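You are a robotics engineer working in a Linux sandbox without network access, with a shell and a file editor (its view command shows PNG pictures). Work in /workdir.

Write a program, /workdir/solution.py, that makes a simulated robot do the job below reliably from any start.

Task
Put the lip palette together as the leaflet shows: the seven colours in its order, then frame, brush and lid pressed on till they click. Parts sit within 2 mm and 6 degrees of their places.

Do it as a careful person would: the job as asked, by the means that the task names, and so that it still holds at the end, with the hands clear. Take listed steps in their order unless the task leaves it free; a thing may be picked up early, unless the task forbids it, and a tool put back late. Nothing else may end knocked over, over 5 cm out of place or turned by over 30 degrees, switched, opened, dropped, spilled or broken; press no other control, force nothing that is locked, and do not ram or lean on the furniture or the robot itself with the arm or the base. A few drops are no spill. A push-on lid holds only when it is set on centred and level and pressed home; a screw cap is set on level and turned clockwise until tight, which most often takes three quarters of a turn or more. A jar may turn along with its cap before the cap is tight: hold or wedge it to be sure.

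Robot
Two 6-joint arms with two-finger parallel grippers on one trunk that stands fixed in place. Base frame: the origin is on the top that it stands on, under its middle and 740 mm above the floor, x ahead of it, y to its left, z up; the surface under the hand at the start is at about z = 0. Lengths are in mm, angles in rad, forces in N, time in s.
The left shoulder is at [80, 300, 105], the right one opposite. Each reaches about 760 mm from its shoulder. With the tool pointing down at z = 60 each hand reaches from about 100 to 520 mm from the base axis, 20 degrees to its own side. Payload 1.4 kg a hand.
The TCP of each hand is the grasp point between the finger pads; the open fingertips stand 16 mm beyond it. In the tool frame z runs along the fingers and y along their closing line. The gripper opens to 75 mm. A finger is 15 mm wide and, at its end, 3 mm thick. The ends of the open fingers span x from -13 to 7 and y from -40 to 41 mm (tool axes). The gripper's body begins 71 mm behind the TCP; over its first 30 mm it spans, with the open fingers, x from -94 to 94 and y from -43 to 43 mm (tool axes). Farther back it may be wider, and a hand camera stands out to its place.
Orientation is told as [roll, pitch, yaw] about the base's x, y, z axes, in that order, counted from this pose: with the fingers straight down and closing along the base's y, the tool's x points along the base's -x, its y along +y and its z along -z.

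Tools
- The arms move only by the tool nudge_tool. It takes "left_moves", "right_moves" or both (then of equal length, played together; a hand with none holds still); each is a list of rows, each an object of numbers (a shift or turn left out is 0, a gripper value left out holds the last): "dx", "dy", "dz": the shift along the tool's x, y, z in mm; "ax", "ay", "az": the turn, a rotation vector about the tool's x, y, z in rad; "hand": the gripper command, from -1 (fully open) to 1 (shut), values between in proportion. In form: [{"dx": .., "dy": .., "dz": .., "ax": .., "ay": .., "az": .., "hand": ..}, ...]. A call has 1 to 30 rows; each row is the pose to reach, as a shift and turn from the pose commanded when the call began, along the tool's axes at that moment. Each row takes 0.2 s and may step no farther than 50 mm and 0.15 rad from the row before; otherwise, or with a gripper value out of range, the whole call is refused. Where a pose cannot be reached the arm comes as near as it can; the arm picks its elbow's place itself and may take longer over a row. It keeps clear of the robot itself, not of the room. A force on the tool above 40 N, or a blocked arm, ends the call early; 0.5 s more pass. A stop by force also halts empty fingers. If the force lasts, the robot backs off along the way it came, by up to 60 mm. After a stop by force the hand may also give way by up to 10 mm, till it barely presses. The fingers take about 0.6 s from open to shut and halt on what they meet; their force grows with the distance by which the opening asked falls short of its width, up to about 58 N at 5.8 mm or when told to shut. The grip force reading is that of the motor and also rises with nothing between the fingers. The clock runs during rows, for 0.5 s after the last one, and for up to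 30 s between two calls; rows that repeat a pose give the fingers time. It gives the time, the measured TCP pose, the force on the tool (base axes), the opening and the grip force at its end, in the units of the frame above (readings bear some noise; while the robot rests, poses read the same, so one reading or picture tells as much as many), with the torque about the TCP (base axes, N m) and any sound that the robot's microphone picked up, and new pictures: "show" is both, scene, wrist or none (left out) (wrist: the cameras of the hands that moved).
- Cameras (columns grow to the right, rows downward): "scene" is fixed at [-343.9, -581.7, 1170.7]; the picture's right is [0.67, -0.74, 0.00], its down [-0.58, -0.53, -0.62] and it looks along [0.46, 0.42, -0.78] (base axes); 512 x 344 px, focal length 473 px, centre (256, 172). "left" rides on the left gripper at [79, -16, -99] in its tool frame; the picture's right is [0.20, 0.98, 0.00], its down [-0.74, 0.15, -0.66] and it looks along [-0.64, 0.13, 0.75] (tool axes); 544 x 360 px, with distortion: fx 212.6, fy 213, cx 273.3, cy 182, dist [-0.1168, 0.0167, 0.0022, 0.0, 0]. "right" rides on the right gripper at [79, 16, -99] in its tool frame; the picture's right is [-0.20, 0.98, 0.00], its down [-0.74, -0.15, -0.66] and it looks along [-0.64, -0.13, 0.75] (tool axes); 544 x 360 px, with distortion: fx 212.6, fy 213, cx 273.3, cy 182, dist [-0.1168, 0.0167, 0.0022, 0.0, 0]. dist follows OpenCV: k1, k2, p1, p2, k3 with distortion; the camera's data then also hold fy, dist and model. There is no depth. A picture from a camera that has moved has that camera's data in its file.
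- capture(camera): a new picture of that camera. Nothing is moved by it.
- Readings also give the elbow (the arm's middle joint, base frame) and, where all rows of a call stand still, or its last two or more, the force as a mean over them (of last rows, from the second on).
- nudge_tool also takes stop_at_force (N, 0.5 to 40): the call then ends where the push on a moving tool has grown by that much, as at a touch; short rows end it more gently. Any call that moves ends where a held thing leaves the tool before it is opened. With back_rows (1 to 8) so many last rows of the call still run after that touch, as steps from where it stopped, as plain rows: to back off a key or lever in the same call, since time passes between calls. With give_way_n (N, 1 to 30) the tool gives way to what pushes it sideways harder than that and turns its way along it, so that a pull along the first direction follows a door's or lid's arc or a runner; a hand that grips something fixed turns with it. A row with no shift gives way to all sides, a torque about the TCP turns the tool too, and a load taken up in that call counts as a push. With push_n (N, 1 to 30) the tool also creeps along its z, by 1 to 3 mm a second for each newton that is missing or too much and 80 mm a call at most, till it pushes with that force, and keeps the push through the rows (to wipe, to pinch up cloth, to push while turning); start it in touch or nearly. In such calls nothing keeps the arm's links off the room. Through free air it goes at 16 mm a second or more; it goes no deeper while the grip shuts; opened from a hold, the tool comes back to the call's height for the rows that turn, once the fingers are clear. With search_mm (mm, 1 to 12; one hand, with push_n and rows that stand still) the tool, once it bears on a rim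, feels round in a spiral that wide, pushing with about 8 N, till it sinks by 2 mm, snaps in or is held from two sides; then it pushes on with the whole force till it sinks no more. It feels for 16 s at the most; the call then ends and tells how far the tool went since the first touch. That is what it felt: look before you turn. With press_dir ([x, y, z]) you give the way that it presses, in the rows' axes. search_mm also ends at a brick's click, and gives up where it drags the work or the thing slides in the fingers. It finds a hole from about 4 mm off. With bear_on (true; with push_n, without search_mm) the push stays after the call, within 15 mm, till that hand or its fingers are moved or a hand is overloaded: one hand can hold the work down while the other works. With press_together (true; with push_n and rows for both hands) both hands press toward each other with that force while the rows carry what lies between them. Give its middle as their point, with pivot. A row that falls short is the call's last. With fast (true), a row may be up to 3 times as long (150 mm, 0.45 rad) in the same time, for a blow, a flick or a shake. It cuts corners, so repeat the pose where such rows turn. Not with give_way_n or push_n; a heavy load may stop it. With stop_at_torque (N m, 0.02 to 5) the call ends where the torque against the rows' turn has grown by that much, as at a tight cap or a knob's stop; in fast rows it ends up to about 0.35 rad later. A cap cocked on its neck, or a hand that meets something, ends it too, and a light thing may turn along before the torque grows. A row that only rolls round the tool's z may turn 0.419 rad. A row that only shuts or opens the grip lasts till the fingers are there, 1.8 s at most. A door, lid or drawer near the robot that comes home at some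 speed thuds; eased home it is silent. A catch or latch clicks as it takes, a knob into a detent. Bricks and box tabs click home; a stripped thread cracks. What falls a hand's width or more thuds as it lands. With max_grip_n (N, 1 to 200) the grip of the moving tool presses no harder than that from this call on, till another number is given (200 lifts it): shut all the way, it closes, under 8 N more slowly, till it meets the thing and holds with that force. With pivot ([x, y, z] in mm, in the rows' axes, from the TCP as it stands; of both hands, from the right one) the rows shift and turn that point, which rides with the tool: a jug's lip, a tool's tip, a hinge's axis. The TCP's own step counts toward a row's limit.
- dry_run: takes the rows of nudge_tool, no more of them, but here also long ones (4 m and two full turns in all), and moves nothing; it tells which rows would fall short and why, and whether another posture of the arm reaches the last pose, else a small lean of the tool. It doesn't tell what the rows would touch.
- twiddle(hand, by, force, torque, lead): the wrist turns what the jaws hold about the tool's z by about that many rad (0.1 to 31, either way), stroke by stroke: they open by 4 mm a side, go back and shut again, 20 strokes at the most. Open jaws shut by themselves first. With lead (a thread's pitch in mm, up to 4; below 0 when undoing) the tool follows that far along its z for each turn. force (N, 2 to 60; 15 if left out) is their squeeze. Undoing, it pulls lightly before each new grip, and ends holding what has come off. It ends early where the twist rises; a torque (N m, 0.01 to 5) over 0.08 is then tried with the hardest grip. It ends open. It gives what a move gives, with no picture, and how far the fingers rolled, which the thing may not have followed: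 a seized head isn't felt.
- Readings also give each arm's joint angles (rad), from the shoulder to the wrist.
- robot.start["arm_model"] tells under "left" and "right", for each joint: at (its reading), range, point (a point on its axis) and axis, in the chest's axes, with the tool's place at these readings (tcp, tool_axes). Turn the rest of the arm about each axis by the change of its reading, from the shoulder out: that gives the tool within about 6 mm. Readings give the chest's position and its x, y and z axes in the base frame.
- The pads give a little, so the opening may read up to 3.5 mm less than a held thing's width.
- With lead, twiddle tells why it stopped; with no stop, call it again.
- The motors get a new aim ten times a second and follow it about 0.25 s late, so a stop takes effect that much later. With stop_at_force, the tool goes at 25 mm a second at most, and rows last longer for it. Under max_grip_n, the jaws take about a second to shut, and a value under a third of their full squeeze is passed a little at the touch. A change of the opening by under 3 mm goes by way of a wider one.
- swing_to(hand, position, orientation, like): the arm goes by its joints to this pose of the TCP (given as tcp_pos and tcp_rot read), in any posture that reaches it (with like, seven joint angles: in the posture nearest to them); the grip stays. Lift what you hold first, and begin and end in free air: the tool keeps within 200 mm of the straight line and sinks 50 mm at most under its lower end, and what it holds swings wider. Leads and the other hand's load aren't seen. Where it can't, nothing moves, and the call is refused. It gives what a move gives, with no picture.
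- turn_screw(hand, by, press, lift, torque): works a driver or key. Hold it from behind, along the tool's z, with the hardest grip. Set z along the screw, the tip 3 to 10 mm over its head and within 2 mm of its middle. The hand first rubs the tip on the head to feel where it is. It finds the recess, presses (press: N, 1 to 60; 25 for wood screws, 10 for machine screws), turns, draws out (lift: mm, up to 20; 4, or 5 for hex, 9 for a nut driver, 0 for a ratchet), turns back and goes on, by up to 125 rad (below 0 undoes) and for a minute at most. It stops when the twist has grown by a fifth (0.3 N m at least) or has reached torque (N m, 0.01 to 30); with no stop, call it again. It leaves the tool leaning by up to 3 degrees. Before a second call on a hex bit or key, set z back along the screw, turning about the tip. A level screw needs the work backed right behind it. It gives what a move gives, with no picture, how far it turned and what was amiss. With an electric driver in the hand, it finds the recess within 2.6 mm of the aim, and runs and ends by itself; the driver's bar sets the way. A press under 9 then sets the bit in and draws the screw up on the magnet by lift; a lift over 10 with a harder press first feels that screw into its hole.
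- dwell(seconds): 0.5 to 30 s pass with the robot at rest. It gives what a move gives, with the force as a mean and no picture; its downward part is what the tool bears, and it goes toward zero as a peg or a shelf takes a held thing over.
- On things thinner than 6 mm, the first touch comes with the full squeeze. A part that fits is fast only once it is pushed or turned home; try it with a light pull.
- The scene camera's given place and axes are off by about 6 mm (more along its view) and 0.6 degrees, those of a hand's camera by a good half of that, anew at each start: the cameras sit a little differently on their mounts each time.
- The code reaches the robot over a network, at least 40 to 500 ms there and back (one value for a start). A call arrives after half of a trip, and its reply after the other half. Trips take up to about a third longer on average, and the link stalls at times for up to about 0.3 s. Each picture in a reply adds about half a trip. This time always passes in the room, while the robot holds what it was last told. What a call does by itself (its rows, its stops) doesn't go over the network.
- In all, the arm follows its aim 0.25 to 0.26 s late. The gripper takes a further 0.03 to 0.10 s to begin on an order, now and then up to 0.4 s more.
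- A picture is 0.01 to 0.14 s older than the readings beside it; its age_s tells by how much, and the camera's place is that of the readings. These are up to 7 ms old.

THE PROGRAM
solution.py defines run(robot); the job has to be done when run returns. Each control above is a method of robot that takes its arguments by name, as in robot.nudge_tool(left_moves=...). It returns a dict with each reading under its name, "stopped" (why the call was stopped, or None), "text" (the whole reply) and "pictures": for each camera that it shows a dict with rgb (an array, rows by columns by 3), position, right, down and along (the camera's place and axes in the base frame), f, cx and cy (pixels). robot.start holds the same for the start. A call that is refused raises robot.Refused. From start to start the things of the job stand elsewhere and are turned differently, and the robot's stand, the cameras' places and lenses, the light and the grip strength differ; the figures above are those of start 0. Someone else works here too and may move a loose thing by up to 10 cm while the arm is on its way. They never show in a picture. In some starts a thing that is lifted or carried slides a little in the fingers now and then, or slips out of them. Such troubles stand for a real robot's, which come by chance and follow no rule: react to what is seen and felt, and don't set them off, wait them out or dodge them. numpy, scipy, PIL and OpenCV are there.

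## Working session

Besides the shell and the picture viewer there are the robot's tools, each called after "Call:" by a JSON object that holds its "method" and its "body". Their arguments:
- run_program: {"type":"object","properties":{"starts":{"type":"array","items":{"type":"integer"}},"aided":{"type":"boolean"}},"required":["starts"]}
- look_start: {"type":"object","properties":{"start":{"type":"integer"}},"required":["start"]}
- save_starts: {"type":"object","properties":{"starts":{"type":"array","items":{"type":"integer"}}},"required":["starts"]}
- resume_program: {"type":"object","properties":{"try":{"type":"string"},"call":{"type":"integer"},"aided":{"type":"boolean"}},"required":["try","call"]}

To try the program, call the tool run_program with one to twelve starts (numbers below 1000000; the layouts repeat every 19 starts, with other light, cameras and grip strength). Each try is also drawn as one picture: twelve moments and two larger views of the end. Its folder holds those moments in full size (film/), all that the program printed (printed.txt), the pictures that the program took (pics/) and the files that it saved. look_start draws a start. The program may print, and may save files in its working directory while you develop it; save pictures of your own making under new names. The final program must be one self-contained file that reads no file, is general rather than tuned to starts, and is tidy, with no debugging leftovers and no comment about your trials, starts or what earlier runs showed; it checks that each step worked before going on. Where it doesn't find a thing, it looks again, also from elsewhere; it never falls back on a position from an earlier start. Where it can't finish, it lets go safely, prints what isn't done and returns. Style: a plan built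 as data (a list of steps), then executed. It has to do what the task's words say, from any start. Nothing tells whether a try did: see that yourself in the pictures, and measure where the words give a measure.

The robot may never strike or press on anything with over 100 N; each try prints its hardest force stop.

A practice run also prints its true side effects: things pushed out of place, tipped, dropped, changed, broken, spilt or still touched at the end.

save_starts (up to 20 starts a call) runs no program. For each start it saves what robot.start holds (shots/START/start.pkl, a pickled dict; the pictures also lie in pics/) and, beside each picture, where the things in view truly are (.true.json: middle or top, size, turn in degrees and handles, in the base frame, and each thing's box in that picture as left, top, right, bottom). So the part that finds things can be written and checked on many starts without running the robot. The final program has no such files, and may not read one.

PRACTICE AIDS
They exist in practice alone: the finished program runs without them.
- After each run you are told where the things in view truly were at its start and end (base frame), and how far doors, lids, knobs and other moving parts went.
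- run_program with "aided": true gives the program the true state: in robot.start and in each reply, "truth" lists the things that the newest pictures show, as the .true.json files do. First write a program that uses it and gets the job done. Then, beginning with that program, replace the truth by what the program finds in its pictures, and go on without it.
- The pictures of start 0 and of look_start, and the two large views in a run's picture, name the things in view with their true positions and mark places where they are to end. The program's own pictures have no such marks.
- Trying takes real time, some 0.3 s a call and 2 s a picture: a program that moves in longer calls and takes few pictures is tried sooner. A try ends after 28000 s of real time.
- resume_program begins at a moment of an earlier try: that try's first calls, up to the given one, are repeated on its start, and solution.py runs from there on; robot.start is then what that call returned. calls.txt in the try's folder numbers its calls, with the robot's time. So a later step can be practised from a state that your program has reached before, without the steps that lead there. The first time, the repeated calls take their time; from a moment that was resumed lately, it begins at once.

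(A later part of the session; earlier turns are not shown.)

View /workdir/runs/065_start168/film.png

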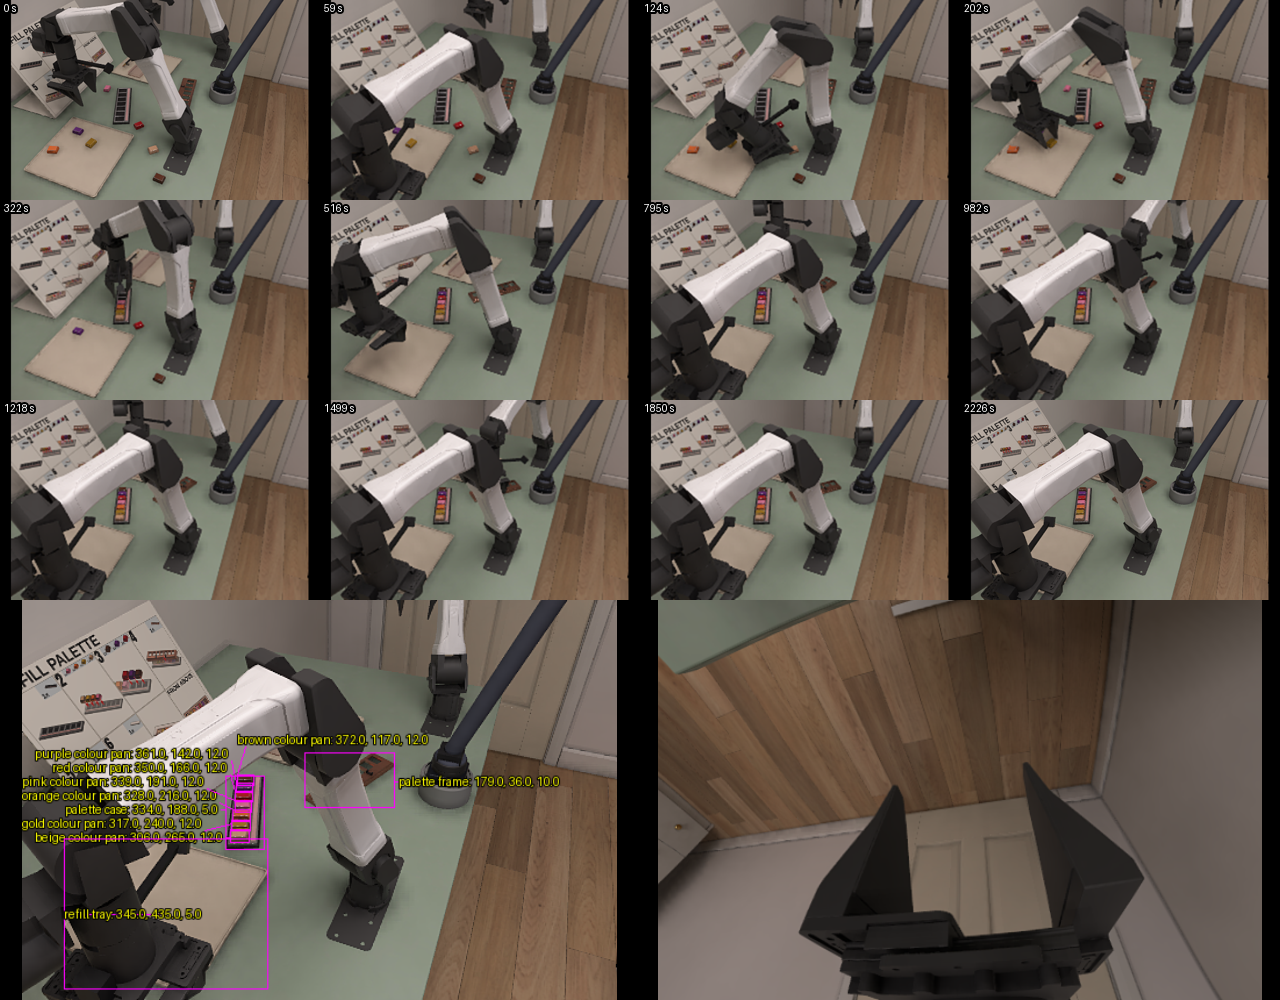

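View /workdir/runs/064_start163/film.png

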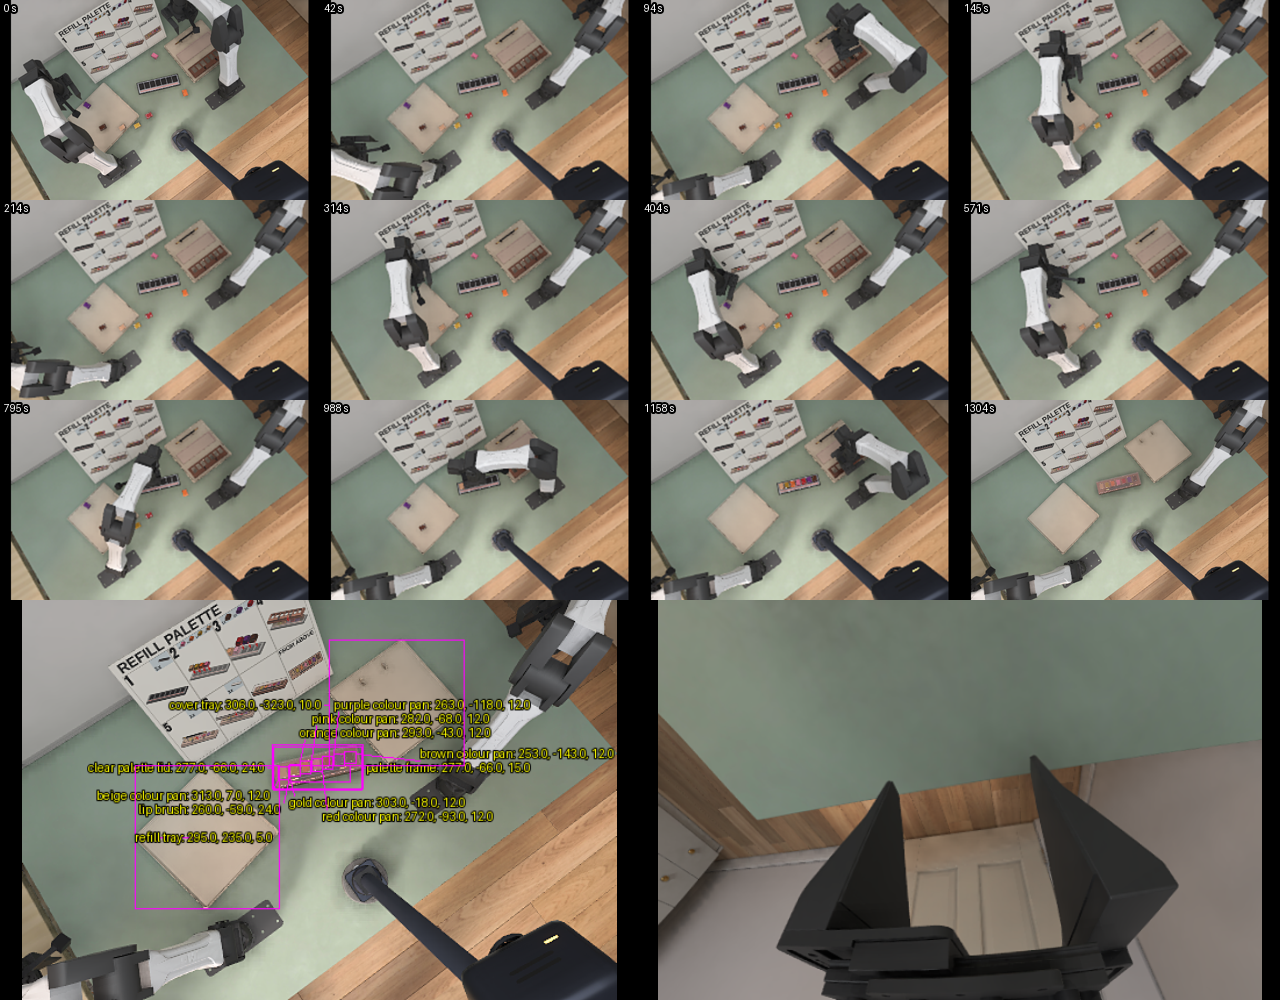

